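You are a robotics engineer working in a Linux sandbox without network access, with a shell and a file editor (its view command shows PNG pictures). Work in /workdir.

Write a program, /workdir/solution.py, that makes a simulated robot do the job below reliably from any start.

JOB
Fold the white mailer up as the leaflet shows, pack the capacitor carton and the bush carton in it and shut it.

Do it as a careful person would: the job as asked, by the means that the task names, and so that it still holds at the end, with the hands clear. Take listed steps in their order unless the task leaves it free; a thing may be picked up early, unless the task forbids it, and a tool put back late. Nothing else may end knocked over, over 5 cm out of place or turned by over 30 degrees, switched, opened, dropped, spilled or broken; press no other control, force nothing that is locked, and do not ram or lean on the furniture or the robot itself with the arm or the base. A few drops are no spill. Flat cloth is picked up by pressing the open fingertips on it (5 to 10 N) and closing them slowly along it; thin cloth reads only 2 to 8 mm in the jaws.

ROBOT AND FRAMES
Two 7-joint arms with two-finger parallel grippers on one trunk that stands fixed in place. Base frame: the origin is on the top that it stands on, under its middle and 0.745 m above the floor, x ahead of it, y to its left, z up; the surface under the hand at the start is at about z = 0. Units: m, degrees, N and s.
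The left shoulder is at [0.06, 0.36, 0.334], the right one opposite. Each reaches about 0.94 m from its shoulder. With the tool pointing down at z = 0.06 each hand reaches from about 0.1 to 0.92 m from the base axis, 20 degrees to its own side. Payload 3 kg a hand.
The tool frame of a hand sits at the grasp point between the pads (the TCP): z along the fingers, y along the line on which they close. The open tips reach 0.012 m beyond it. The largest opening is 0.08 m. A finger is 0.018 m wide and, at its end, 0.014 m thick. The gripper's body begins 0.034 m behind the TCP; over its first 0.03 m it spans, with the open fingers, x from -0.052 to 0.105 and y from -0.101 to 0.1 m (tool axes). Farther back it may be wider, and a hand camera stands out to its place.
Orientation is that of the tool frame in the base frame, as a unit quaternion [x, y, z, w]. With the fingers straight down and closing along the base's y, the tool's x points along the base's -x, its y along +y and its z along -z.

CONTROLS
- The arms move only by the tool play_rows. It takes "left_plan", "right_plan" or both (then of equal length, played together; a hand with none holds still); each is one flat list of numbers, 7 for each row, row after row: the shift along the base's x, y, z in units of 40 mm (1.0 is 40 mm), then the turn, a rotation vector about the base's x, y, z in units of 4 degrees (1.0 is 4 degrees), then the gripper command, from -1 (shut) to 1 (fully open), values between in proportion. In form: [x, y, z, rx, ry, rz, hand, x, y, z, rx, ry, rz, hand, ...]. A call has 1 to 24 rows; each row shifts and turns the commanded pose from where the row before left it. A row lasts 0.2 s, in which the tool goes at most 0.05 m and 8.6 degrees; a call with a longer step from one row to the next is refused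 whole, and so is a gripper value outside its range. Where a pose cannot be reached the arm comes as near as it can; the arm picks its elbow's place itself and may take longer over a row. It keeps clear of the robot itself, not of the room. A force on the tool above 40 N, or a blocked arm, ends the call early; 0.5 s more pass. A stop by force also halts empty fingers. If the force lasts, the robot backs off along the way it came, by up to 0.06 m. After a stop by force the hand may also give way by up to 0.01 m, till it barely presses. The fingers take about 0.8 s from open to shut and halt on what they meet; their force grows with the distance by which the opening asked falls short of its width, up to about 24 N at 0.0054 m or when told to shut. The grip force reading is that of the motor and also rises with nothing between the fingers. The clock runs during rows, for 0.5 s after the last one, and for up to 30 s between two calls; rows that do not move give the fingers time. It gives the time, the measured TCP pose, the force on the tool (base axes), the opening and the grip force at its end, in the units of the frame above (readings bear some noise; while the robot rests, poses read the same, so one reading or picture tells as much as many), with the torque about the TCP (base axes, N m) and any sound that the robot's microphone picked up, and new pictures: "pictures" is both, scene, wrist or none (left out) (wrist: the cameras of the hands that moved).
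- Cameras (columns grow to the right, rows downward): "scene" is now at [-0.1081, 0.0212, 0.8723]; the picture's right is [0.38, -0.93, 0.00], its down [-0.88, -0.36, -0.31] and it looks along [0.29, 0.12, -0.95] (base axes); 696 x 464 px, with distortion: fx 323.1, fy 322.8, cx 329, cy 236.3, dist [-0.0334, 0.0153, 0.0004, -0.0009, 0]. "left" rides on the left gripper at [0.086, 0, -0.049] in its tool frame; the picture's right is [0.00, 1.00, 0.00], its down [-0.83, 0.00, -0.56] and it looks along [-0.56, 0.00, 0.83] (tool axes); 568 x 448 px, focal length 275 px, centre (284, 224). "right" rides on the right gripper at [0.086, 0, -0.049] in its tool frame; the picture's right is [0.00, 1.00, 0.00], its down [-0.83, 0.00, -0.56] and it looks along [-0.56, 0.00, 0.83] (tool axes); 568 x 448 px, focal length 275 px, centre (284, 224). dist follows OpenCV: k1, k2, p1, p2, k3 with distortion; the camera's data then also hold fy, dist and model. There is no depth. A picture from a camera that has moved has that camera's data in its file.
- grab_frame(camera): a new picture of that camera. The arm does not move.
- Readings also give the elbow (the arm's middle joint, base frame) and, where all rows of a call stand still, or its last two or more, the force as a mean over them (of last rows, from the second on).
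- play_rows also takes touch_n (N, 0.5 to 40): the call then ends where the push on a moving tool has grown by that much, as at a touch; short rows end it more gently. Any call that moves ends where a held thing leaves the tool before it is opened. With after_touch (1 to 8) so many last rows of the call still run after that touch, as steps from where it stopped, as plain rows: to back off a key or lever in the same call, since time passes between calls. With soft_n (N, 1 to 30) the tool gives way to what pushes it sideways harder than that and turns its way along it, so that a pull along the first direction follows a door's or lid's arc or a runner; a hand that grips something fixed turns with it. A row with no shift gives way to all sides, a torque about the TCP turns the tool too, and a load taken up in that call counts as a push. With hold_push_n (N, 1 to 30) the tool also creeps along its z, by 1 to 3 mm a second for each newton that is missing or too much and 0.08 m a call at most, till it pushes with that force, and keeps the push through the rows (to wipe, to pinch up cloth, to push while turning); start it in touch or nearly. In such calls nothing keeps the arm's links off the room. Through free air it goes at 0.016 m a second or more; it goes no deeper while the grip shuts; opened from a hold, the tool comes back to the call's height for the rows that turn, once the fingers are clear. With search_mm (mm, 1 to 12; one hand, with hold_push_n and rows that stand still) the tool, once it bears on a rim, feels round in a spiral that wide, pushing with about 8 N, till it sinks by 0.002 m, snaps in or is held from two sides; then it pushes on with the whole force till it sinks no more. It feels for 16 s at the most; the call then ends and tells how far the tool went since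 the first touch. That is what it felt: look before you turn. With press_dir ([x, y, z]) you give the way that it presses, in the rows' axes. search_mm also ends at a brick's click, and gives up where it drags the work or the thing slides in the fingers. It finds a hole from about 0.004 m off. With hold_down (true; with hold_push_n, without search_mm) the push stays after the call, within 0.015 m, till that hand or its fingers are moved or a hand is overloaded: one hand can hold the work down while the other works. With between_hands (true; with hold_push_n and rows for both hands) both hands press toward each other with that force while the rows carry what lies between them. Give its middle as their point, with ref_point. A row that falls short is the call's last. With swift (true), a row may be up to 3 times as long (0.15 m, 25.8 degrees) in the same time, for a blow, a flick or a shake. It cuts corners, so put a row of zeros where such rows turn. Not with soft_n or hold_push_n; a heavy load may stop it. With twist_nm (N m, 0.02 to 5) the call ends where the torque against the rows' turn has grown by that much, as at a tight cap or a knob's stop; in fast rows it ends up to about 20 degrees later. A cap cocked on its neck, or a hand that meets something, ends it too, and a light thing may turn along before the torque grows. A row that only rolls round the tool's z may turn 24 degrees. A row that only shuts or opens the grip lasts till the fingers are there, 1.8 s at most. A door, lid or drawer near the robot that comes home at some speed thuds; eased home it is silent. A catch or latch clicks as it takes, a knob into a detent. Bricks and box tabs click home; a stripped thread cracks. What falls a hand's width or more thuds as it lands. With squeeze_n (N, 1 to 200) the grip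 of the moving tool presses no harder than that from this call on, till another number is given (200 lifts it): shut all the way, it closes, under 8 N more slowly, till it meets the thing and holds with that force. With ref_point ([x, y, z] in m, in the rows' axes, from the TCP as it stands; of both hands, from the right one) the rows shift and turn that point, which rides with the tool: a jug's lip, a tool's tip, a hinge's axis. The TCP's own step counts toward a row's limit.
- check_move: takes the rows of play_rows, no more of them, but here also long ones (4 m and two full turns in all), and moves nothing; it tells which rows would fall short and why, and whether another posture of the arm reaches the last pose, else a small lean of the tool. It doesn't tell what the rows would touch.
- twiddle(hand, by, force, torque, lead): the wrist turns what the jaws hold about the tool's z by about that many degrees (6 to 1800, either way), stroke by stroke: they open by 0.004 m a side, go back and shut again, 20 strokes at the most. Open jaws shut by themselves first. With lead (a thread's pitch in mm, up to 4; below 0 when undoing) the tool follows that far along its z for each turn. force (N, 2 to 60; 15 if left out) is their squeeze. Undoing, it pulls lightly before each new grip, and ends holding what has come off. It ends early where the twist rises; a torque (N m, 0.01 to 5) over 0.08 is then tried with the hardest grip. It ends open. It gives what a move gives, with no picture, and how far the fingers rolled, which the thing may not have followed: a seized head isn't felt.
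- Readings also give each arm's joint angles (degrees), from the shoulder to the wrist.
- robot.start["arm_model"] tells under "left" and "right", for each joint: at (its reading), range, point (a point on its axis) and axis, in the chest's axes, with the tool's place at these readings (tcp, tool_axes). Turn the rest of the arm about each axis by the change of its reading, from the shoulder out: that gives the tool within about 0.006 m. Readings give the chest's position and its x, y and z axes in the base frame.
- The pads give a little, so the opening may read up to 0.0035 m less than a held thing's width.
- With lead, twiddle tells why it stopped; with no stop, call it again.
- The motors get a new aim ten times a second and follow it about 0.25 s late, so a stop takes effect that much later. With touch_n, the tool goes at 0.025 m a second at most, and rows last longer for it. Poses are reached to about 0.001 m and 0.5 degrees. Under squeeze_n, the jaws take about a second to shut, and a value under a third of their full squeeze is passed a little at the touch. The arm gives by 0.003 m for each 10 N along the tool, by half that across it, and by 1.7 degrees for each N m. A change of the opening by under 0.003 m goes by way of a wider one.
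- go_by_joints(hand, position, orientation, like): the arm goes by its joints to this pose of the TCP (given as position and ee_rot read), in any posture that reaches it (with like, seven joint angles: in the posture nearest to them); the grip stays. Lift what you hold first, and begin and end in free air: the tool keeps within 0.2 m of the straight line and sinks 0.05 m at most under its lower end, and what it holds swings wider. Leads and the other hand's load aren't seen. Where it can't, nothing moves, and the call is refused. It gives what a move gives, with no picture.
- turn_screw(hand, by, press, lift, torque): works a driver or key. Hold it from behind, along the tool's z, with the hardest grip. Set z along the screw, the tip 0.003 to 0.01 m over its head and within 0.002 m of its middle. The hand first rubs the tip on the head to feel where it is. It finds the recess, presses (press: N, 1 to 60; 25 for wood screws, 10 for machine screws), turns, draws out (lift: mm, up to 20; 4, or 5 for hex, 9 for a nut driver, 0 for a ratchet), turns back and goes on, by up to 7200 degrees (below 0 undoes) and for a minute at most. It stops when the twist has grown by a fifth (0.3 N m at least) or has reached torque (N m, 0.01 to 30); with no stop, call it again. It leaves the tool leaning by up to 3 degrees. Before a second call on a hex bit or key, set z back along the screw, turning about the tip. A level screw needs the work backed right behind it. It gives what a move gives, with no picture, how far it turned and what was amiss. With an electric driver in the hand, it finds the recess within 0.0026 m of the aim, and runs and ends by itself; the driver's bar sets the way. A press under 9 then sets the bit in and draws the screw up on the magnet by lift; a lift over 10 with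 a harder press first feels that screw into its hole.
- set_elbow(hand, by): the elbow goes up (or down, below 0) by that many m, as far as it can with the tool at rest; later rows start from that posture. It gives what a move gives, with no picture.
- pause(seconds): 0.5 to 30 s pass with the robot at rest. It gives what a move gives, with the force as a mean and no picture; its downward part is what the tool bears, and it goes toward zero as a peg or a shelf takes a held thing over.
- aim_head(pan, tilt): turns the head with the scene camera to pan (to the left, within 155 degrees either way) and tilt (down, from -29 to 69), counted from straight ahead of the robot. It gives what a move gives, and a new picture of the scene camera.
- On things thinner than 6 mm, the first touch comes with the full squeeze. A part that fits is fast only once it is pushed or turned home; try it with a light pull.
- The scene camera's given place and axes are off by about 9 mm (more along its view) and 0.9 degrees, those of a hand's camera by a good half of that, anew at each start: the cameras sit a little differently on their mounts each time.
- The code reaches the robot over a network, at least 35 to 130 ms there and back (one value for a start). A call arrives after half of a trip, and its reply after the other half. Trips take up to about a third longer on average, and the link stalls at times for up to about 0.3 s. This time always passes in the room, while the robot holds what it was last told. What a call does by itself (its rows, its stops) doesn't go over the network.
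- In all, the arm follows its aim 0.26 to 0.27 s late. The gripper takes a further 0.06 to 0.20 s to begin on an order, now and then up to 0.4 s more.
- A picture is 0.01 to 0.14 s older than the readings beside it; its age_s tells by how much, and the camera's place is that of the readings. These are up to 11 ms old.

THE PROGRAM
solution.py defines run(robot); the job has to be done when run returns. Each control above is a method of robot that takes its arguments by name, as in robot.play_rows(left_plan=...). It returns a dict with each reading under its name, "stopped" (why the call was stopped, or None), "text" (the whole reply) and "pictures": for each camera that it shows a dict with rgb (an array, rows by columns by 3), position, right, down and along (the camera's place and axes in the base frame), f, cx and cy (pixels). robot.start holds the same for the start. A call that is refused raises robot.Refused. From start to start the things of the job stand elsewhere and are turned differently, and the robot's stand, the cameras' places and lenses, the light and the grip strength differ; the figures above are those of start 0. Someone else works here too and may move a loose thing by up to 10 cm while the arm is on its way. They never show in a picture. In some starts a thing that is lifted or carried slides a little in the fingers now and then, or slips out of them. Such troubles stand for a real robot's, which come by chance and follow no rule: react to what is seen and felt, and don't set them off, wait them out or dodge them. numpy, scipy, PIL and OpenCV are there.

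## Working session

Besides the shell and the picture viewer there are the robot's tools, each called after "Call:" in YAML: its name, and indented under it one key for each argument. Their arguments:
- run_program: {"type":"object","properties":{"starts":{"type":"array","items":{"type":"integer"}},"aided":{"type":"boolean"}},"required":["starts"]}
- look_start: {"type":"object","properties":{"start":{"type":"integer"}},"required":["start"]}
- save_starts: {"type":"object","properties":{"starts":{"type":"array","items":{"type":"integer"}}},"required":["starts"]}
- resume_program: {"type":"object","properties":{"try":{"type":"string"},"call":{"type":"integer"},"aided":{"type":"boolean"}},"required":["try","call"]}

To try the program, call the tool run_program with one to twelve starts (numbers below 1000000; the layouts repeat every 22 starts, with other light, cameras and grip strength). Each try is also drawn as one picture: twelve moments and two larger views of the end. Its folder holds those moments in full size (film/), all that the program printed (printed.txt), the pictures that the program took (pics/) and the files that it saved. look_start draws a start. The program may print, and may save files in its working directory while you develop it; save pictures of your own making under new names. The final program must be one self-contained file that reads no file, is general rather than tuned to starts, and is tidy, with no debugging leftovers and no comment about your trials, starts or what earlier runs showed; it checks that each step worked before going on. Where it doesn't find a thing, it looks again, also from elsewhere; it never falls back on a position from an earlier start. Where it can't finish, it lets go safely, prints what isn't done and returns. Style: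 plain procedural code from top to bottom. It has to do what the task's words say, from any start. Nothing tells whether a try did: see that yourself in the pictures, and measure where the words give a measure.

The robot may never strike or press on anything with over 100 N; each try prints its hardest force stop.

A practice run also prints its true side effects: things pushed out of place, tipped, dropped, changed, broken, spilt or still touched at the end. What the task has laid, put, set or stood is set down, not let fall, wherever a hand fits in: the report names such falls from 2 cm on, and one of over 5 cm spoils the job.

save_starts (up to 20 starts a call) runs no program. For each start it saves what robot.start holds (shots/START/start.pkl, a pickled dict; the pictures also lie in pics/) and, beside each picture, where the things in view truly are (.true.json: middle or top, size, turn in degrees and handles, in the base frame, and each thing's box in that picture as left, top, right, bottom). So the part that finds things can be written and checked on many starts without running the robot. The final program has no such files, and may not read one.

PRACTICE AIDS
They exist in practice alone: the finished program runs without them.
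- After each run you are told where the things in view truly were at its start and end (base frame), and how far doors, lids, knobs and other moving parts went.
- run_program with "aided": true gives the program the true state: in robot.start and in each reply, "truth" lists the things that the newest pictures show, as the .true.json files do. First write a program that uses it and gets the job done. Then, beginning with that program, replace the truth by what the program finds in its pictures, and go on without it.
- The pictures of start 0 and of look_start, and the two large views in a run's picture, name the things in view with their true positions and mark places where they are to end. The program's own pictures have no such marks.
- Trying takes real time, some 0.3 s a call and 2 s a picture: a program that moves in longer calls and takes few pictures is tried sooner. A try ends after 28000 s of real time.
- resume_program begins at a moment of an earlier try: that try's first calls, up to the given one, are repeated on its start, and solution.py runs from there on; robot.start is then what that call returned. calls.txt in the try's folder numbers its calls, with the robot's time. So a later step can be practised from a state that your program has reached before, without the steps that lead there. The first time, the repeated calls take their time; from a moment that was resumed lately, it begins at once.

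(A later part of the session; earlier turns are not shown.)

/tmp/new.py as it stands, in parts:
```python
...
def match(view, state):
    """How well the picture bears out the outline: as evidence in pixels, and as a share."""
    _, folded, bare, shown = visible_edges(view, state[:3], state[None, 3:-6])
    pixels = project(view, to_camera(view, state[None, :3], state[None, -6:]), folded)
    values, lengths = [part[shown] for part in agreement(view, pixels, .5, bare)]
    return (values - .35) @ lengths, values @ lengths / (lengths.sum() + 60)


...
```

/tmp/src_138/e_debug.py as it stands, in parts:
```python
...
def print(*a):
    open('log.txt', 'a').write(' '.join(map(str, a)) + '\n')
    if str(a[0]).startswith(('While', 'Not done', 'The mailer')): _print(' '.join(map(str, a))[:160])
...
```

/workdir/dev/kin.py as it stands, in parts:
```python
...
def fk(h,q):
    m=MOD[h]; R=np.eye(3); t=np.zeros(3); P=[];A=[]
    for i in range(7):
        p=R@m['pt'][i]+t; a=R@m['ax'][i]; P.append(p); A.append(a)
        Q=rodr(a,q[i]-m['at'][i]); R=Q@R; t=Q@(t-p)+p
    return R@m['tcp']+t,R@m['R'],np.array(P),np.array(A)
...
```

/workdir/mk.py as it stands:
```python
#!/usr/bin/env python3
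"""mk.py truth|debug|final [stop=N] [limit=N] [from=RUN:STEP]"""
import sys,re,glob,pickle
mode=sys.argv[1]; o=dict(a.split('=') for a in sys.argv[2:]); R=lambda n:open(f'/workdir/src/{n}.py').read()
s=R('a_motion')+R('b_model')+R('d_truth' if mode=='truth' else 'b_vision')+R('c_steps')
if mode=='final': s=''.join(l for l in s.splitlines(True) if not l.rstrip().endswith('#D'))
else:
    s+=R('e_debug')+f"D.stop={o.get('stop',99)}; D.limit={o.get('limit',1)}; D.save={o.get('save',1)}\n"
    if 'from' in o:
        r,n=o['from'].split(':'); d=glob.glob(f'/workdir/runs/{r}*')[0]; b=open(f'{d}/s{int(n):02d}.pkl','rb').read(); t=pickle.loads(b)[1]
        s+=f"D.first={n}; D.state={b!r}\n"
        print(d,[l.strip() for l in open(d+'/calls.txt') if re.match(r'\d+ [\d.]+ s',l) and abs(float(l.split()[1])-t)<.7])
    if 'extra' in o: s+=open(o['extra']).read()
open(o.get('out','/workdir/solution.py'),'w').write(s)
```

```bash
cd /workdir && grep -H "leant" runs/12[2-9]_*/log.txt runs/13*/log.txt | cut -c1-130; grep -H -E "held l 5.,6|front ear r" runs/12[78]_*/log.txt runs/13[09]_*/log.txt | sed 's/runs.//; s/.log.txt//; s/F .* J/J/' | paste - - | cut -c1-170; grep -n "def contacts" -A32 dev/sim.py
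```

```text
runs/123_start14/log.txt:   !! ['the right forearm leant on something, up to 10 N']
runs/123_start14/log.txt:   !! ['the right forearm leant on something, up to 9 N']
runs/124_start12/log.txt:   !! ['the right forearm leant on something, up to 7 N']
runs/124_start12/log.txt:   !! ['the right forearm leant on something, up to 9 N']
runs/124_start2/log.txt:   !! ['the right forearm leant on something, up to 9 N']
runs/124_start2/log.txt:   !! ['the right forearm leant on something, up to 8 N']
runs/127_start25/log.txt:   !! ['the right forearm leant on something, up to 10 N']
runs/127_start25/log.txt:   !! ['the right forearm leant on something, up to 10 N']
runs/127_start27/log.txt:   !! ['the right forearm leant on something, up to 9 N']
runs/127_start27/log.txt:   !! ['the right forearm leant on something, up to 10 N']
runs/127_start43/log.txt:   !! ['the right forearm leant on something, up to 5 N']
runs/127_start45/log.txt:   !! ['the left wrist leant on something, up to 35 N', 'stopped (left hand): the arm was blocked (hand o
runs/127_start45/log.txt:   !! ['the left wrist leant on something, up to 81 N', 'stopped (left hand): the arm was blocked (hand o
runs/127_start45/log.txt:   !! ['the left wrist leant on something, up to 21 N']
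runs/127_start45/log.txt:   !! ['the left wrist leant on something, up to 49 N', 'stopped (left hand): the arm was blocked (hand o
runs/127_start45/log.txt:   !! ['the left wrist leant on something, up to 11 N']
runs/127_start45/log.txt:   !! ['the left wrist leant on something, up to 9 N']
runs/127_start45/log.txt:   !! ['the left wrist leant on something, up to 38 N', 'stopped (left hand): the arm was blocked (hand o
runs/127_start7/log.txt:   !! ['the right upper arm leant on something, up to 20 N', 'stopped in row 4 (right hand): the arm was b
runs/127_start7/log.txt:   !! ['the right upper arm leant on something, up to 18 N', 'stopped in row 4 (right hand): the arm was b
runs/127_start7/log.txt:   !! ['the right upper arm leant on something, up to 7 N']
runs/127_start7/log.txt:   !! ['the right upper arm leant on something, up to 7 N']
runs/127_start7/log.txt:   !! ['the right upper arm leant on something, up to 31 N']
runs/128_start10/log.txt:   !! ['the left forearm leant on something, up to 48 N', 'stopped in row 7 (left hand): the arm was bloc
runs/128_start10/log.txt:   !! ['the left forearm leant on something, up to 25 N']
runs/128_start10/log.txt:   !! ['the left forearm leant on something, up to 25 N']
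runs/128_start17/log.txt:   !! ['the left forearm leant on something, up to 229 N', 'stopped in row 1 (left hand): the arm was blo
runs/128_start17/log.txt:   !! ['the left forearm leant on something, up to 65 N', 'stopped in row 1 (left hand): the arm was bloc
runs/128_start17/log.txt:   !! ['the left forearm leant on something, up to 44 N', 'stopped in row 1 (left hand): the arm was bloc
runs/128_start17/log.txt:   !! ['the left forearm leant on something, up to 65 N', 'stopped in row 1 (left hand): the arm was bloc
runs/128_start45/log.txt:   !! ['the left forearm leant on something, up to 38 N', 'stopped in row 6 (left hand): the arm was bloc
runs/128_start45/log.txt:   !! ['the left forearm leant on something, up to 51 N', 'stopped in row 6 (left hand): the arm was bloc
runs/128_start45/log.txt:   !! ['the left forearm leant on something, up to 220 N', 'stopped in row 6 (left hand): the arm was blo
runs/128_start45/log.txt:   !! ['the left forearm leant on something, up to 18 N']
runs/128_start45/log.txt:   !! ['the left forearm leant on something, up to 8 N']
runs/128_start45/log.txt:   !! ['the left forearm leant on something, up to 15 N']
runs/128_start45/log.txt:   !! ['the left forearm leant on something, up to 21 N']
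runs/128_start9/log.txt:   !! ['the left forearm leant on something, up to 94 N', 'stopped in row 1 (left hand): the arm was block
runs/128_start9/log.txt:   !! ['the left forearm leant on something, up to 69 N', 'stopped in row 1 (left hand): the arm was block
runs/128_start9/log.txt:   !! ['the left forearm leant on something, up to 81 N', 'stopped in row 1 (left hand): the arm was block
runs/128_start9/log.txt:   !! ['the left forearm leant on something, up to 100 N', 'stopped in row 1 (left hand): the arm was bloc
runs/130_start28/log.txt:   !! ['the right forearm leant on something, up to 7 N']
runs/130_start28/log.txt:   !! ['the right forearm leant on something, up to 8 N']
runs/135_start7/log.txt:   !! ['the left forearm leant on something, up to 31 N', 'stopped in row 4 (left hand): the arm was block
runs/139_start29/log.txt:   !! ['the right forearm leant on something, up to 25 N']
runs/139_start29/log.txt:   !! ['the right forearm leant on something, up to 12 N']
127_start2:  held l 55,66,25 J 27,13,17,171,-22,-6,-8 	127_start2:  front ear r 33,-110,22 J 41,16,14,163,9,-1,-151 
127_start2:  held l 55,66,25 J 27,13,16,171,-22,-7,-9 	127_start2:  held l 55,66,25 J 27,13,17,171,-22,-5,-8 
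127_start25:  held l 55,67,26 J 27,13,17,171,-22,-6,-8 	127_start25:  front ear r 33,-110,23 J 41,16,15,163,10,-1,-151 
127_start25:  held l 54,66,25 J 27,13,17,171,-22,-6,-8 	127_start25:  held l 54,64,25 J 28,13,17,171,-22,-6,-8 
127_start27:  held l 55,66,25 J 27,13,17,171,-23,-6,-8 	127_start27:  front ear r 33,-110,22 J 40,16,15,163,8,-1,-150 
127_start27:  held l 54,66,25 J 28,13,16,171,-23,-6,-8 	127_start27:  held l 54,65,24 J 27,13,17,171,-23,-6,-8 
127_start38:  held l 54,65,25 J 29,13,16,171,-21,-7,-8 	127_start38:  front ear r 33,-109,22 J 38,16,16,163,5,-1,-147 
127_start38:  held l 54,67,25 J 28,13,16,171,-22,-7,-9 	127_start38:  held l 54,66,24 J 29,13,16,171,-22,-6,-9 
127_start43:  held l 55,66,25 J 26,13,18,171,-22,-6,-8 	127_start43:  front ear r 32,-110,23 J 41,15,14,163,8,-1,-150 
127_start43:  held l 54,66,25 J 27,13,17,171,-22,-6,-8 	127_start43:  held l 54,66,25 J 28,13,16,171,-21,-6,-8 
127_start6:  held l 54,66,25 J 28,13,16,171,-23,-6,-8 	127_start6:  front ear r 33,-110,23 J 40,16,14,163,7,-1,-149 
127_start6:  held l 55,66,24 J 28,13,16,171,-23,-6,-8 	127_start6:  held l 53,65,25 J 28,13,16,171,-22,-6,-7 
127_start7:  held l 55,67,25 J 28,13,16,171,-22,-6,-9 	127_start7:  front ear r 33,-110,22 J 40,16,15,163,9,-1,-150 
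127_start7:  held l 55,68,24 J 28,13,16,171,-21,-7,-9 	127_start7:  held l 55,67,24 J 28,13,16,171,-22,-7,-9 
128_start13:  held l 54,65,25 J 28,13,16,171,-22,-6,-8 	128_start13:  front ear r 33,-110,22 J 39,16,16,163,8,-1,-151 
128_start13:  held l 53,67,25 J 29,13,16,172,-22,-7,-9 	128_start13:  held l 53,67,24 J 28,13,16,171,-22,-7,-8 
128_start15:  held l 54,65,26 J 28,13,16,171,-22,-6,-8 	128_start15:  front ear r 32,-110,23 J 40,15,14,163,3,-1,-146 
128_start15:  held l 56,66,24 J 28,13,16,171,-22,-6,-9 	128_start15:  held l 57,66,25 J 27,13,17,171,-23,-6,-9 
128_start18:  held l 54,65,26 J 27,13,17,171,-22,-6,-8 	128_start18:  front ear r 33,-111,23 J 40,15,15,163,7,-1,-149 
128_start18:  held l 53,68,25 J 27,13,17,172,-22,-6,-8 	128_start18:  held l 54,68,25 J 28,13,16,172,-22,-7,-9 
128_start25:  held l 54,66,25 J 27,13,16,171,-23,-6,-8 	128_start25:  front ear r 32,-110,23 J 40,15,15,163,4,-1,-146 
128_start25:  held l 56,66,24 J 27,13,16,171,-23,-6,-8 	128_start25:  held l 57,64,25 J 27,13,16,171,-23,-6,-8 
128_start30:  held l 54,66,27 J 28,12,16,171,-22,-6,-8 	128_start30:  front ear r 32,-110,23 J 39,15,15,163,4,-1,-147 
128_start30:  held l 53,68,25 J 30,13,15,172,-22,-7,-8 	128_start30:  held l 55,68,25 J 28,13,16,171,-22,-6,-8 
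128_start45:  held l 54,66,25 J 27,13,16,171,-22,-6,-8 	128_start45:  front ear r 33,-110,23 J 39,16,16,163,8,-1,-150 
128_start45:  held l 54,68,25 J 28,13,16,171,-22,-7,-8 	128_start45:  held l 54,68,25 J 28,13,16,171,-22,-6,-8 
130_start26:  held l 55,65,26 J 27,13,17,171,-23,-6,-8 	130_start26:  front ear r 33,-110,23 J 39,15,14,163,4,-1,-147 
130_start26:  held l 53,68,25 J 28,13,16,172,-22,-7,-8 	130_start26:  held l 54,68,24 J 28,13,16,171,-23,-6,-8 
130_start28:  held l 54,66,27 J 28,12,16,171,-22,-6,-8 	130_start28:  front ear r 33,-109,23 J 41,15,14,163,9,-1,-150 
130_start28:  held l 54,67,25 J 28,13,16,171,-22,-6,-8 	130_start28:  held l 55,67,24 J 27,13,16,171,-22,-6,-8 
130_start29:  held l 54,66,25 J 28,13,16,171,-23,-7,-8 	130_start29:  front ear r 33,-110,23 J 39,16,15,163,3,-1,-146 
130_start29:  held l 54,67,25 J 28,13,16,171,-23,-7,-8 	130_start33:  held l 54,66,26 J 28,13,16,171,-22,-6,-8 
130_start33:  front ear r 33,-110,23 J 40,16,14,163,5,-1,-148 	130_start33:  held l 54,69,25 J 29,13,15,172,-22,-7,-9 
130_start33:  held l 54,69,25 J 29,13,15,172,-22,-7,-8 	130_start34:  held l 53,66,24 J 28,13,16,171,-24,-7,-8 
130_start34:  front ear r 34,-109,22 J 38,16,16,163,5,-1,-147 	130_start34:  held l 55,67,24 J 28,13,16,171,-24,-6,-8 
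130_start34:  held l 57,69,24 J 27,13,16,171,-24,-6,-8 	130_start36:  held l 53,66,26 J 27,13,17,171,-22,-6,-8 
130_start36:  front ear r 32,-111,23 J 38,15,16,164,6,-1,-148 	130_start36:  held l 53,68,25 J 27,13,16,172,-22,-7,-9 
130_start36:  held l 54,69,25 J 27,13,17,171,-22,-6,-9 	130_start40:  held l 54,66,25 J 27,13,17,171,-23,-6,-8 
130_start40:  front ear r 33,-109,23 J 39,16,15,163,5,-0,-148 	130_start40:  held l 55,68,25 J 27,13,17,171,-23,-7,-8 
130_start40:  held l 55,67,25 J 27,13,17,171,-22,-6,-8 	130_start41:  held l 54,66,24 J 28,13,16,171,-24,-7,-8 
130_start41:  front ear r 33,-109,24 J 39,15,16,163,9,-0,-151 	130_start41:  held l 54,66,24 J 29,13,15,171,-23,-7,-8 
130_start41:  held l 53,64,24 J 29,14,16,171,-23,-6,-7 	130_start42:  held l 54,66,26 J 27,13,17,171,-22,-6,-8 
130_start42:  front ear r 34,-110,23 J 40,16,14,163,4,-1,-147 	130_start42:  held l 54,67,25 J 27,13,17,172,-22,-7,-9 
130_start42:  held l 55,68,27 J 27,12,17,172,-22,-6,-8 	130_start44:  held l 55,66,25 J 28,13,16,171,-23,-6,-8 
130_start44:  front ear r 33,-110,22 J 38,16,16,163,5,-1,-148 	130_start44:  held l 57,67,25 J 27,13,16,171,-23,-7,-9 
130_start44:  held l 58,67,26 J 26,13,17,171,-24,-6,-8 	130_start49:  held l 55,66,25 J 27,13,17,171,-22,-7,-9 
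130_start49:  front ear r 34,-110,22 J 39,16,15,163,4,-1,-147 	130_start49:  held l 55,66,25 J 27,13,17,171,-22,-6,-9 
130_start49:  held l 56,64,24 J 26,13,17,171,-22,-6,-9 	130_start60:  held l 54,67,25 J 28,13,16,171,-24,-7,-8 
130_start60:  front ear r 33,-110,22 J 39,16,16,163,8,-1,-150 	130_start60:  held l 54,69,25 J 28,13,15,172,-23,-7,-8 
130_start60:  held l 55,68,25 J 27,13,16,171,-24,-6,-8 	139_start29:  held l 54,66,26 J 27,13,17,171,-23,-6,-8 
139_start29:  front ear r 33,-109,23 J 41,15,14,163,9,-1,-150 	139_start29:  held l 54,66,25 J 28,13,16,171,-23,-6,-8 
139_start29:  held l 54,65,25 J 28,13,16,171,-22,-7,-8 	
134:    def contacts(s):
135-        ab=lambda n:n if n[1]=='.' else n.replace('right ','+').replace('left ','-').replace(' wall','').replace('white mailer','floor').replace('lid wing','wing').replace(' ','')
136-        o=' '.join(f'{ab(a)}/{ab(b)}:{f:.1f}' for (a,b),f in sorted(s.con.items()) if f>.15 and (a[:2]!=b[:2] or a[1]!='.') and not re.search(s.hide,ab(a)+'/'+ab(b))); s.con={}; o+=''.join(f' !{k}'+(f'{v[0]*1000:.0f}{v[1]}' if k=='gap' else f':{v:.0f}') for k,v in s.warn.items()); s.warn={}; return o
137-    def draw(s,tag='',views=((0,8),(90,8),(35,35)),size=320,sc=1.0,at=(0,0,60)):
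138-        out=[]; c=s.d.qpos[:3]*1000+at
139-        for az,el in views:
140-            V=Rot.from_euler('zy',[-az,el],degrees=True).as_matrix(); im=np.full((size,size,3),255,np.uint8); zb=np.full((size,size),-1e9); yy,xx=np.mgrid[:size,:size]
141-            for n,v in s.M.items():
142-                b=s.d.body(s.m.geom(n).bodyid[0]); p=(v@b.xmat.reshape(3,3).T+b.xpos*1000-c)@V.T*sc; p=np.c_[size/2+p[:,1],size/2-p[:,2],p[:,0]]; H=ConvexHull(p)
143-                col=np.array((255,150,90) if n[:2]=='L.' else (110,110,255) if n[:2]=='R.' else (90,220,120) if 'ear' in n else (60,220,240) if 'wing' in n or 'tuck' in n else (240,170,240) if 'inner' in n else (220,220,220))
144-                for t,e in zip(H.simplices,H.equations):
145-                    if e[2]<1e-3: continue
146-                    mk=np.zeros((size,size),np.uint8); cv2.fillConvexPoly(mk,np.round(p[t,:2]).astype(np.int32),1); z=np.clip(-(e[0]*xx+e[1]*yy+e[3])/e[2],p[t,2].min(),p[t,2].max()); mk=(mk>0)&(z>zb); zb[mk]=z[mk]; im[mk]=col*(.62+.38*(e[:3]@[.4,-.7,.59]))
147-            cv2.putText(im,f'{tag} az{az}',(3,12),0,.4,(0,0,0)); out.append(im)
148-        s.views.append(np.vstack(out))
149-    def write(s,f='/tmp/v.png'): n=min(len(v) for v in s.views); cv2.imwrite(f,np.hstack([v[:n] for v in s.views[-5:]]))
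```

```bash
cd /workdir && grep -n "warn\|gap" dev/sim.py | cut -c1-330 | head; cat dev/kin.py | cut -c1-260 | head -70; cat dev/post.py | cut -c1-200 | head -20
```

```text
53:        s.m,s.M=build(); s.d=d=mujoco.MjData(s.m); s.c={}; s.con={}; s.views=[]; s.sq={'left':24,'right':24}; s.j={'left':[0,0,0,130,0,50,-90],'right':[0,0,0,130,0,50,0]}; s.warn={}
58:        s.start=s.reply(); s.warn={}
62:        s.j[h],e,P=kin.ik(h,p,R,s.j[h]); j=s.j[h]; W=lambda k,v:s.warn.__setitem__(k,max(v,s.warn.get(k,0))); t=h[0].upper()
68:            if v<12: s.warn[t+k]=min(v,s.warn.get(t+k,99))
70:    def gaps(s):
73:        if 0!=d<min(.03,s.warn.get('gap',(1,))[0]): s.warn['gap']=(d,s.m.geom(a).name+s.m.geom(b).name)
85:            return s.gaps()
89:        m1=d.mocap_pos.copy(); s.gaps()
126:                a,b,_,_=kin.fk(hand,np.radians(j)); s.j[hand]=j; s.dev={hand:np.linalg.norm(np.linspace(p0,p,50)-a,axis=1).min()*1000}; s.put(hand,a,b,s.c[hand][2]); s.gaps()
129:        if np.linalg.norm(p-s.c[hand][0])<.04 and not s.kin: s.run({hand:[p,R,s.c[hand][2]]}); s.warn['~'+hand[0]]=s.warn.get('~'+hand[0],0)+1
import numpy as np, pickle
from scipy.spatial.transform import Rotation as Rot
AM = pickle.load(open('/workdir/shots/0/start.pkl','rb'))['arm_model']
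CH = np.array([0,0,0.334])
def rodr(a,t):
    K=np.array([[0,-a[2],a[1]],[a[2],0,-a[0]],[-a[1],a[0],0]]); return np.eye(3)+np.sin(t)*K+(1-np.cos(t))*K@K
MOD={h:dict(at=np.radians(m['at']),rng=np.radians(m['range']),pt=np.array(m['point'])+CH,ax=np.array(m['axis'])/np.linalg.norm(m['axis'],axis=1)[:,None],tcp=np.array(m['tcp'])+CH,R=np.array(m['tool_axes']).T) for h,m in AM.items()}
def fk(h,q):
    m=MOD[h]; R=np.eye(3); t=np.zeros(3); P=[];A=[]
    for i in range(7):
        p=R@m['pt'][i]+t; a=R@m['ax'][i]; P.append(p); A.append(a)
        Q=rodr(a,q[i]-m['at'][i]); R=Q@R; t=Q@(t-p)+p
    return R@m['tcp']+t,R@m['R'],np.array(P),np.array(A)
def ik(h,p,R,q0,w=None,it=60,pull=0.0,pref=None):
    m=MOD[h]; q=np.radians(np.array(q0,float)); w=np.ones(7) if w is None else np.array(w,float)
    for k in range(it):
        p1,R1,P,A=fk(h,q); e=np.r_[p-p1,0.3*Rot.from_matrix(R@R1.T).as_rotvec()]
        if np.linalg.norm(e)<2e-5 and (pull==0 or k>it*0.6): break
        J=np.vstack([np.cross(A,p1-P).T,0.3*A.T])*w
        Ji=J.T@np.linalg.inv(J@J.T+1e-5*np.eye(6)); d=Ji@e
        if pull and k<it*0.6: d+=(np.eye(7)-Ji@J)@(pull*(np.radians(pref)-q))
        d*=w; d*=min(1,0.3/np.abs(d).max())
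        q=np.clip(q+d,m['rng'][:,0],m['rng'][:,1])
    return np.degrees(q),np.linalg.norm(e),P
def unit(v):
    v = np.asarray(v, float); return v/np.linalg.norm(v)
def frame(z, x):
    z = unit(z); x = np.asarray(x, float); x = unit(x - z*(x@z)); return np.column_stack([x, np.cross(z, x), z])
def rot(axis, deg): return rodr(unit(axis),np.radians(deg))
import sys; sys.path.insert(0,'/workdir/dev')
from kin import *
exec(open('/workdir/dev/lib1.py').read())
def sols(h,q,n=60,seed=0):
    rng=np.random.default_rng(seed); out=[]
    p,R=tcp(q),axes(q); sh=np.array([.06,.36*SIDE[h]]); az=-SIDE[h]*np.degrees(np.arctan2(*(p[:2]-sh)[::-1]))
    for j5 in range(-160,161,20):
        best=None
        for k in range(6):
            q0=[az+rng.normal()*20,10+rng.normal()*15,rng.normal()*15,150,j5,rng.normal()*20,rng.uniform(-200,110)]
            j,e,P=ik(h,p,R,q0,w=[1,1,1,1,0,1,1])
            c=abs(j[2])+abs(j[1]-10)
            if e<1e-3 and P[3][2]>0.4 and (best is None or c<best[0]): best=(c,j,P)
        if best: print('  ',np.round(best[1]).astype(int),'elbow',np.round(best[2][3]*1000),'wrist',np.round(best[2][4]*1000))
if __name__=='__main__':
    for a in sys.argv[2:]:
        q=np.array(eval(a),float); print(q); sols(sys.argv[1],np.r_[q,np.zeros(7-len(q))])
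```

```bash
cd /workdir && ls runs/139_start29/film; python3 - <<'E'
import sys,re,glob; sys.path.insert(0,'dev')
from kin import *
np.set_printoptions(precision=2,suppress=True,linewidth=200)
for h,j in (('left',[27.5, 13.0, 16.3, 171.2, -22.6, -6.4, -8.1]),('right',[58.3, 14.6, -8.5, 160.5, 1.9, 2.0, -154.7]),('right',[41.0, 15.4, 14.3, 162.9, 9.1, -1.1, -150.4]),('right',[50.6, -5.3, -3.2, 172.8, -0.7, 12.5, -147.8])):
    p,R,P,A=fk(h,np.radians(j)); print(h,'elbow',(P[3]*1000).round(),'wrist',(P[5]*1000).round(),'j7',(P[6]*1000).round(),'ax6',A[5])
# film frames that fall inside the right front ear stroke
for d in sorted(glob.glob('runs/12[3-8]_*')+glob.glob('runs/13[09]_*')):
    try: T=open(d+'/texts.txt').read().split('====')
    except: continue
    for t in T:
        m=re.search(r'right_joint angles: \[([^\]]*)\]',t)
        if m and 'grab' not in t:
            j=np.array(eval(m[1]))
            if np.abs(j-[40,15.5,15,163,6,-1,-148]).max()<5:
                ts=float(re.search(r'time_s: ([\d.]+)',t)[1])
                for f in glob.glob(d+'/film/*.png'):
                    if abs(int(f.split('_')[-1][:-5])-ts)<2.5: print(f,ts)
E
```

```text
00_0s.png
01_24s.png
02_57s.png
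03_81s.png
04_106s.png
05_172s.png
06_214s.png
07_314s.png
08_389s.png
09_482s.png
10_661s.png
11_708s.png
left elbow [181. 271. 624.] wrist [206. 214. 236.] j7 [237. 123. 137.] ax6 [ 0.91  0.4  -0.08]
right elbow [ 154. -231.  619.] wrist [ 239. -151.  244.] j7 [304. -84. 142.] ax6 [-0.74  0.67 -0.03]
right elbow [ 168. -239.  617.] wrist [ 204. -145.  238.] j7 [263. -74. 135.] ax6 [-0.71  0.7   0.07]
right elbow [  97. -322.  656.] wrist [ 206. -200.  299.] j7 [ 265. -135.  192.] ax6 [-0.74  0.67  0.  ]
runs/130_start36/film/07_527s.png 526.7
```

```bash
cd /workdir; cut -c1-240 dev/lrun.py | head -40; python3 - <<'E'
import re
T=open('/workdir/runs/139_start29/texts.txt').read().split('====')
for i,t in enumerate(T):
    if 'up to 25 N' in t:
        for u in T[i-1:i+2]: print([l for l in u.split('\n') if re.match(r'time|(left|right)_(ft|wrist|mean)',l)])
E
```

```text
import sys,os; sys.path.insert(0,'/workdir/dev'); os.makedirs('/tmp/w',exist_ok=True); os.chdir('/tmp/w')
from sim import Sim
exec(open('/tmp/prog.py').read()); print=_print
import re
AM=eval(re.search(r'^AM = (.*)$',open('/workdir/dev/lib1.py').read(),re.M).group(1))
Sim.check_move=lambda s,**k:{'text':''}
def start(box,peaks={},kin=True):
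    Sim.kin=kin; r=Sim(box,peaks); r.start['arm_model']=AM; r.start['pictures']={c:{'rgb':0} for c in ('scene','left','right')}; begin(r); from_truth(); return r
def _se(s,hand,by):
    import kin; p=measured(hand); js=[posture(hand,p,w) for w in range(-60,61,10)]
    s.j[hand]=list(max(js,key=lambda j:kin.fk(hand,np.radians(j))[2][3][2])); return s.reply()
Sim.set_elbow=_se
import sim
OFF={**dict.fromkeys((1,14),(350,-450)),**dict.fromkeys((2,8,9,10,15),(350,-350)),**dict.fromkeys((7,12,13,17,18),(300,-400)),**dict.fromkeys((11,20),(400,-400))}
def layout(s):
    if s in OFF: x,y=OFF[s]; sim.BOXES['pole']=[((x+65,y+538,-99),(900,y+578,530))]
    else: sim.BOXES['pole']=[((-900,-578,-99),(-65,-538,530))]
_press=press
def press(*a): _press(*a); now.clicks=2
['time_s: 555.5', 'left_ft_force: [0.8, -0.8, 5.2]', 'left_wrist_torque: [0.05, 0.01, 0.02]', 'right_ft_force: [0.1, 0.4, 0.1]', 'right_wrist_torque: [0.0, -0.03, 0.03]']
['time_s: 559.7', 'left_ft_force: [1.4, 3.3, 7.4]', 'left_wrist_torque: [0.11, 0.07, 0.02]', 'right_ft_force: [-0.6, -0.6, -0.5]', 'right_wrist_torque: [-0.01, 0.03, 0.04]']
['time_s: 561.5', 'left_ft_force: [0.4, 0.8, 3.8]', 'left_wrist_torque: [0.14, 0.1, -0.05]', 'right_ft_force: [0.4, -0.1, 0.3]', 'right_wrist_torque: [0.01, 0.0, -0.02]']
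```

View /workdir/runs/130_start36/film/07_527s.png

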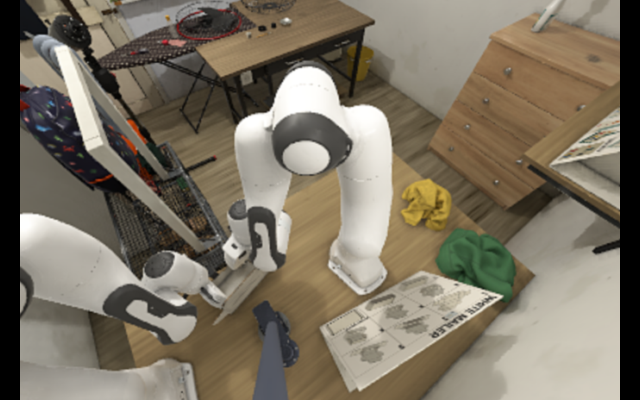

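```bash
cd /workdir && cp solution.py /tmp/before.py && ./mk.py final && cmp solution.py /tmp/before.py; awk 'length>100' solution.py; grep -n "debug\|show(\|open(\|pickle\|truth" solution.py; python3 -c "import solution; print('ok')"; wc -l solution.py; cp solution.py dev/solution_140_final.py; uptime; nproc
```

```text
ok
1830 solution.py
 10:48:13 up 21:12,  0 users,  load average: 0.00, 0.01, 0.08
2
```

Call:
run_program:
  starts: [62,63,64,87,89,90,91,92,94,104]
  aided: false

```text
start 62: the program ran to its end; ended at 1110 s after 688 calls; force stops 0; side effects: none; picture: runs/140_start62/film.png
truly, at the start (base frame, m): white mailer middle [0.211, -0.292, 0.002], turned 78.0 degrees; capacitor carton middle [0.172, -0.611, 0.009], turned -172.0 degrees; white mailer inside top [0.207, -0.292, 0.003], turned 78.0 degrees; bush carton middle [0.182, -0.751, 0.009], turned -14.0 degrees; yellow t-shirt middle [-0.011, -0.708, 0.032], its own corners (two of the hem, then the upper outer ends) [[0.01, -0.765, 0.001], [-0.037, -0.715, 0.001], [-0.001, -0.602, 0.004], [0.025, -0.68, 0.001]], the middle of its top edge [0.022, -0.693, 0.059], 18% lying open; white mailer right front ear middle [0.313, -0.204, 0.002], turned to -0.0 degrees (shut 90.0, open 0.0); white mailer right inner wall middle [0.25, -0.113, 0.002], turned to 0.0 degrees (shut 90.0, open 0.0); white mailer right wall top middle [0.243, -0.145, 0.002], turned to 0.0 degrees (shut 90.0, open 0.0); white mailer right outer wall middle [0.236, -0.177, 0.002], turned to -0.0 degrees (shut 90.0, open 0.0); white mailer front wall middle [0.291, -0.31, 0.002], turned to 0.0 degrees (shut 90.0, open 0.0); white mailer left inner wall middle [0.172, -0.471, 0.002], turned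 to 0.0 degrees (shut 90.0, open 0.0); white mailer right back ear middle [0.155, -0.17, 0.002], turned to 0.0 degrees (shut 90.0, open 0.0); white mailer left wall top middle [0.179, -0.44, 0.002], turned to 0.0 degrees (shut 90.0, open 0.0); green shorts middle [-0.301, -0.664, 0.031], its own corners (two of the hem, then the upper outer ends) [[-0.338, -0.633, 0.001], [-0.375, -0.73, 0.002], [-0.184, -0.73, 0.002], [-0.259, -0.611, 0.002]], the middle of its top edge [-0.2, -0.578, 0.001], 22% lying open
truly, at the end (base frame, m): white mailer middle [0.116, 0.008, 0.002], turned 102.0 degrees; capacitor carton middle [0.131, -0.023, 0.012], turned 12.0 degrees; white mailer inside top [0.112, 0.007, 0.003], turned 102.0 degrees; bush carton middle [0.116, 0.037, 0.012], turned -168.0 degrees; white mailer left wall top middle [0.133, -0.075, 0.061], turned to 80.6 degrees (shut 90.0, open 0.0); white mailer left front ear middle [0.166, -0.069, 0.032], turned to 89.4 degrees (shut 90.0, open 0.0); white mailer left lid wing middle [0.131, -0.064, 0.039], turned to 99.3 degrees (shut 90.0, open 0.0); white mailer left inner wall middle [0.133, -0.072, 0.033], turned to 98.6 degrees (shut 90.0, open 0.0); white mailer left outer wall middle [0.134, -0.079, 0.031], turned to 89.6 degrees (shut 90.0, open 0.0); white mailer lid middle [0.116, 0.008, 0.06], turned to 89.0 degrees (shut 90.0, open 0.0); white mailer tuck flap middle [0.165, 0.018, 0.034], turned to 90.0 degrees (shut 90.0, open 0.0); white mailer front wall middle [0.171, 0.019, 0.031], turned to 83.4 degrees (shut 90.0, open 0.0); white mailer back wall middle [0.065, -0.003, 0.031], turned to 91.3 degrees (shut 90.0, open 0.0); white mailer right wall top middle [0.099, 0.091, 0.061], turned to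 81.3 degrees (shut 90.0, open 0.0); white mailer right lid wing middle [0.101, 0.08, 0.039], turned to 98.9 degrees (shut 90.0, open 0.0); white mailer right front ear middle [0.131, 0.098, 0.032], turned to 89.4 degrees (shut 90.0, open 0.0)
truly, parts that move: white mailer right front ear turns from 90 (shut) to 0 (open) degrees: -0 at the start, -3.3 to 158.5 on the way, 89.4 at the end; white mailer right inner wall turns from 90 (shut) to 0 (open) degrees: 0 at the start, 0 to 128.6 on the way, 97.6 at the end; white mailer right wall top turns from 90 (shut) to 0 (open) degrees: 0 at the start, -2.2 to 83.2 on the way, 81.3 at the end; white mailer right outer wall turns from 90 (shut) to 0 (open) degrees: -0 at the start, -0 to 90.5 on the way, 89.5 at the end; white mailer front wall turns from 90 (shut) to 0 (open) degrees: 0 at the start, 0 to 126.6 on the way, 83.4 at the end; white mailer left inner wall turns from 90 (shut) to 0 (open) degrees: 0 at the start, -0.2 to 127.5 on the way, 98.6 at the end; white mailer right back ear turns from 90 (shut) to 0 (open) degrees: 0 at the start, 0 to 146.4 on the way, 89.4 at the end; white mailer left wall top turns from 90 (shut) to 0 (open) degrees: 0 at the start, -2.5 to 87 on the way, 80.6 at the end
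While packing the capacitor carton: the capacitor carton is not in the jaws
The mailer is folded, packed and shut.

start 63: the program ran to its end; ended at 1152 s after 719 calls; force stops 0; side effects: none; picture: runs/140_start63/film.png
truly, at the start (base frame, m): white mailer middle [0.183, -0.098, 0.002], turned 132.0 degrees; capacitor carton middle [0.038, 0.157, 0.009], turned -174.0 degrees; white mailer inside top [0.18, -0.101, 0.003], turned 132.0 degrees; bush carton middle [0.143, 0.163, 0.009], turned 113.0 degrees; mailer leaflet middle [0.501, -0.195, 0.133], turned -78.0 degrees; green shorts middle [0.601, 0.264, 0.031], its own corners (two of the hem, then the upper outer ends) [[0.638, 0.233, 0.001], [0.675, 0.33, 0.002], [0.484, 0.33, 0.002], [0.559, 0.211, 0.002]], the middle of its top edge [0.5, 0.178, 0.001], 22% lying open; white mailer left inner wall middle [0.305, -0.235, 0.002], turned to 0.0 degrees (shut 90.0, open 0.0); switch base leaflet middle [0.579, 0.662, 0.468], turned -90.0 degrees; white mailer left front ear middle [0.315, -0.125, 0.002], turned to -0.0 degrees (shut 90.0, open 0.0); yellow t-shirt middle [0.311, 0.308, 0.032], its own corners (two of the hem, then the upper outer ends) [[0.29, 0.365, 0.001], [0.337, 0.315, 0.001], [0.301, 0.202, 0.004], [0.275, 0.28, 0.001]], the middle of its top edge [0.278, 0.293, 0.059], 18% lying open; white mailer left wall top middle [0.284, -0.211, 0.002], turned to 0.0 degrees (shut 90.0, open 0.0); white mailer left outer wall middle [0.262, -0.186, 0.002], turned to -0.0 degrees (shut 90.0, open 0.0)
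truly, at the end (base frame, m): white mailer middle [0.116, 0.006, 0.002], turned 100.0 degrees; capacitor carton middle [0.127, -0.028, 0.012], turned -169.0 degrees; white mailer inside top [0.112, 0.005, 0.003], turned 100.0 degrees; bush carton middle [0.119, 0.036, 0.012], turned -169.0 degrees; white mailer left wall top middle [0.131, -0.078, 0.061], turned to 85.8 degrees (shut 90.0, open 0.0); white mailer left front ear middle [0.164, -0.072, 0.032], turned to 89.4 degrees (shut 90.0, open 0.0); white mailer left lid wing middle [0.127, -0.067, 0.037], turned to 98.9 degrees (shut 90.0, open 0.0); white mailer left inner wall middle [0.131, -0.074, 0.032], turned to 93.5 degrees (shut 90.0, open 0.0); white mailer left outer wall middle [0.132, -0.081, 0.031], turned to 89.5 degrees (shut 90.0, open 0.0); white mailer front wall middle [0.171, 0.016, 0.031], turned to 83.4 degrees (shut 90.0, open 0.0); white mailer lid middle [0.115, 0.006, 0.058], turned to 92.5 degrees (shut 90.0, open 0.0); white mailer tuck flap middle [0.165, 0.015, 0.03], turned to 86.8 degrees (shut 90.0, open 0.0); white mailer left back ear middle [0.102, -0.083, 0.03], turned to 89.5 degrees (shut 90.0, open 0.0); white mailer back wall middle [0.065, -0.003, 0.031], turned to 90.1 degrees (shut 90.0, open 0.0); white mailer right wall top middle [0.101, 0.09, 0.061], turned to 79.5 degrees (shut 90.0, open 0.0); white mailer right front ear middle [0.133, 0.096, 0.032], turned to 89.4 degrees (shut 90.0, open 0.0)
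truly, parts that move: white mailer left inner wall turns from 90 (shut) to 0 (open) degrees: 0 at the start, 0 to 128.2 on the way, 93.5 at the end; white mailer left front ear turns from 90 (shut) to 0 (open) degrees: -0 at the start, -0 to 160.7 on the way, 89.4 at the end; white mailer left wall top turns from 90 (shut) to 0 (open) degrees: 0 at the start, -2.4 to 89.5 on the way, 85.8 at the end; white mailer left outer wall turns from 90 (shut) to 0 (open) degrees: -0 at the start, -0 to 90.5 on the way, 89.5 at the end; white mailer left back ear turns from 90 (shut) to 0 (open) degrees: 0 at the start, 0 to 155.8 on the way, 89.5 at the end; white mailer right front ear turns from 90 (shut) to 0 (open) degrees: -0 at the start, -0 to 158.4 on the way, 89.4 at the end; white mailer front wall turns from 90 (shut) to 0 (open) degrees: 0 at the start, 0 to 124.1 on the way, 83.4 at the end; white mailer right outer wall turns from 90 (shut) to 0 (open) degrees: -0 at the start, -0 to 90.5 on the way, 89.6 at the end
The mailer is folded, packed and shut.

start 64: the program ran to its end; ended at 1055 s after 636 calls; force stops 0; side effects: none; picture: runs/140_start64/film.png
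truly, at the start (base frame, m): white mailer middle [0.292, -0.315, 0.002], turned 105.0 degrees; capacitor carton middle [0.239, -0.62, 0.009], turned -25.0 degrees; white mailer inside top [0.288, -0.316, 0.003], turned 105.0 degrees; bush carton middle [0.384, -0.581, 0.009], turned -111.0 degrees; white mailer left front ear middle [0.397, -0.399, 0.002], turned to -0.0 degrees (shut 90.0, open 0.0); white mailer left outer wall middle [0.322, -0.429, 0.002], turned to -0.0 degrees (shut 90.0, open 0.0); white mailer left wall top middle [0.33, -0.461, 0.002], turned to 0.0 degrees (shut 90.0, open 0.0); white mailer left inner wall middle [0.338, -0.492, 0.002], turned to 0.0 degrees (shut 90.0, open 0.0); white mailer front wall middle [0.371, -0.294, 0.002], turned to 0.0 degrees (shut 90.0, open 0.0); white mailer right front ear middle [0.343, -0.19, 0.002], turned to -0.0 degrees (shut 90.0, open 0.0); white mailer left back ear middle [0.241, -0.44, 0.002], turned to 0.0 degrees (shut 90.0, open 0.0); white mailer back wall middle [0.212, -0.336, 0.002], turned to -0.0 degrees (shut 90.0, open 0.0); white mailer right wall top middle [0.254, -0.169, 0.002], turned to 0.0 degrees (shut 90.0, open 0.0); white mailer right inner wall middle [0.246, -0.138, 0.002], turned to 0.0 degrees (shut 90.0, open 0.0); white mailer right outer wall middle [0.262, -0.201, 0.002], turned to -0.0 degrees (shut 90.0, open 0.0); white mailer lid middle [0.135, -0.356, 0.002], turned to -0.0 degrees (shut 90.0, open 0.0)
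truly, at the end (base frame, m): white mailer middle [0.114, 0.006, 0.002], turned 101.0 degrees; capacitor carton middle [0.13, -0.025, 0.012], turned -169.0 degrees; white mailer inside top [0.11, 0.006, 0.003], turned 101.0 degrees; bush carton middle [0.119, 0.035, 0.012], turned 11.0 degrees; white mailer left wall top middle [0.131, -0.077, 0.061], turned to 86.8 degrees (shut 90.0, open 0.0); white mailer left front ear middle [0.163, -0.071, 0.032], turned to 89.4 degrees (shut 90.0, open 0.0); white mailer left lid wing middle [0.128, -0.066, 0.038], turned to 99.0 degrees (shut 90.0, open 0.0); white mailer left inner wall middle [0.13, -0.074, 0.032], turned to 92.5 degrees (shut 90.0, open 0.0); white mailer left outer wall middle [0.131, -0.081, 0.031], turned to 89.5 degrees (shut 90.0, open 0.0); white mailer lid middle [0.114, 0.006, 0.059], turned to 90.7 degrees (shut 90.0, open 0.0); white mailer front wall middle [0.169, 0.017, 0.031], turned to 83.5 degrees (shut 90.0, open 0.0); white mailer tuck flap middle [0.164, 0.016, 0.031], turned to 88.7 degrees (shut 90.0, open 0.0); white mailer left back ear middle [0.102, -0.083, 0.029], turned to 89.5 degrees (shut 90.0, open 0.0); white mailer back wall middle [0.063, -0.004, 0.031], turned to 91.3 degrees (shut 90.0, open 0.0); white mailer right wall top middle [0.098, 0.09, 0.061], turned to 88.1 degrees (shut 90.0, open 0.0); white mailer right lid wing middle [0.1, 0.078, 0.037], turned to 99.1 degrees (shut 90.0, open 0.0)
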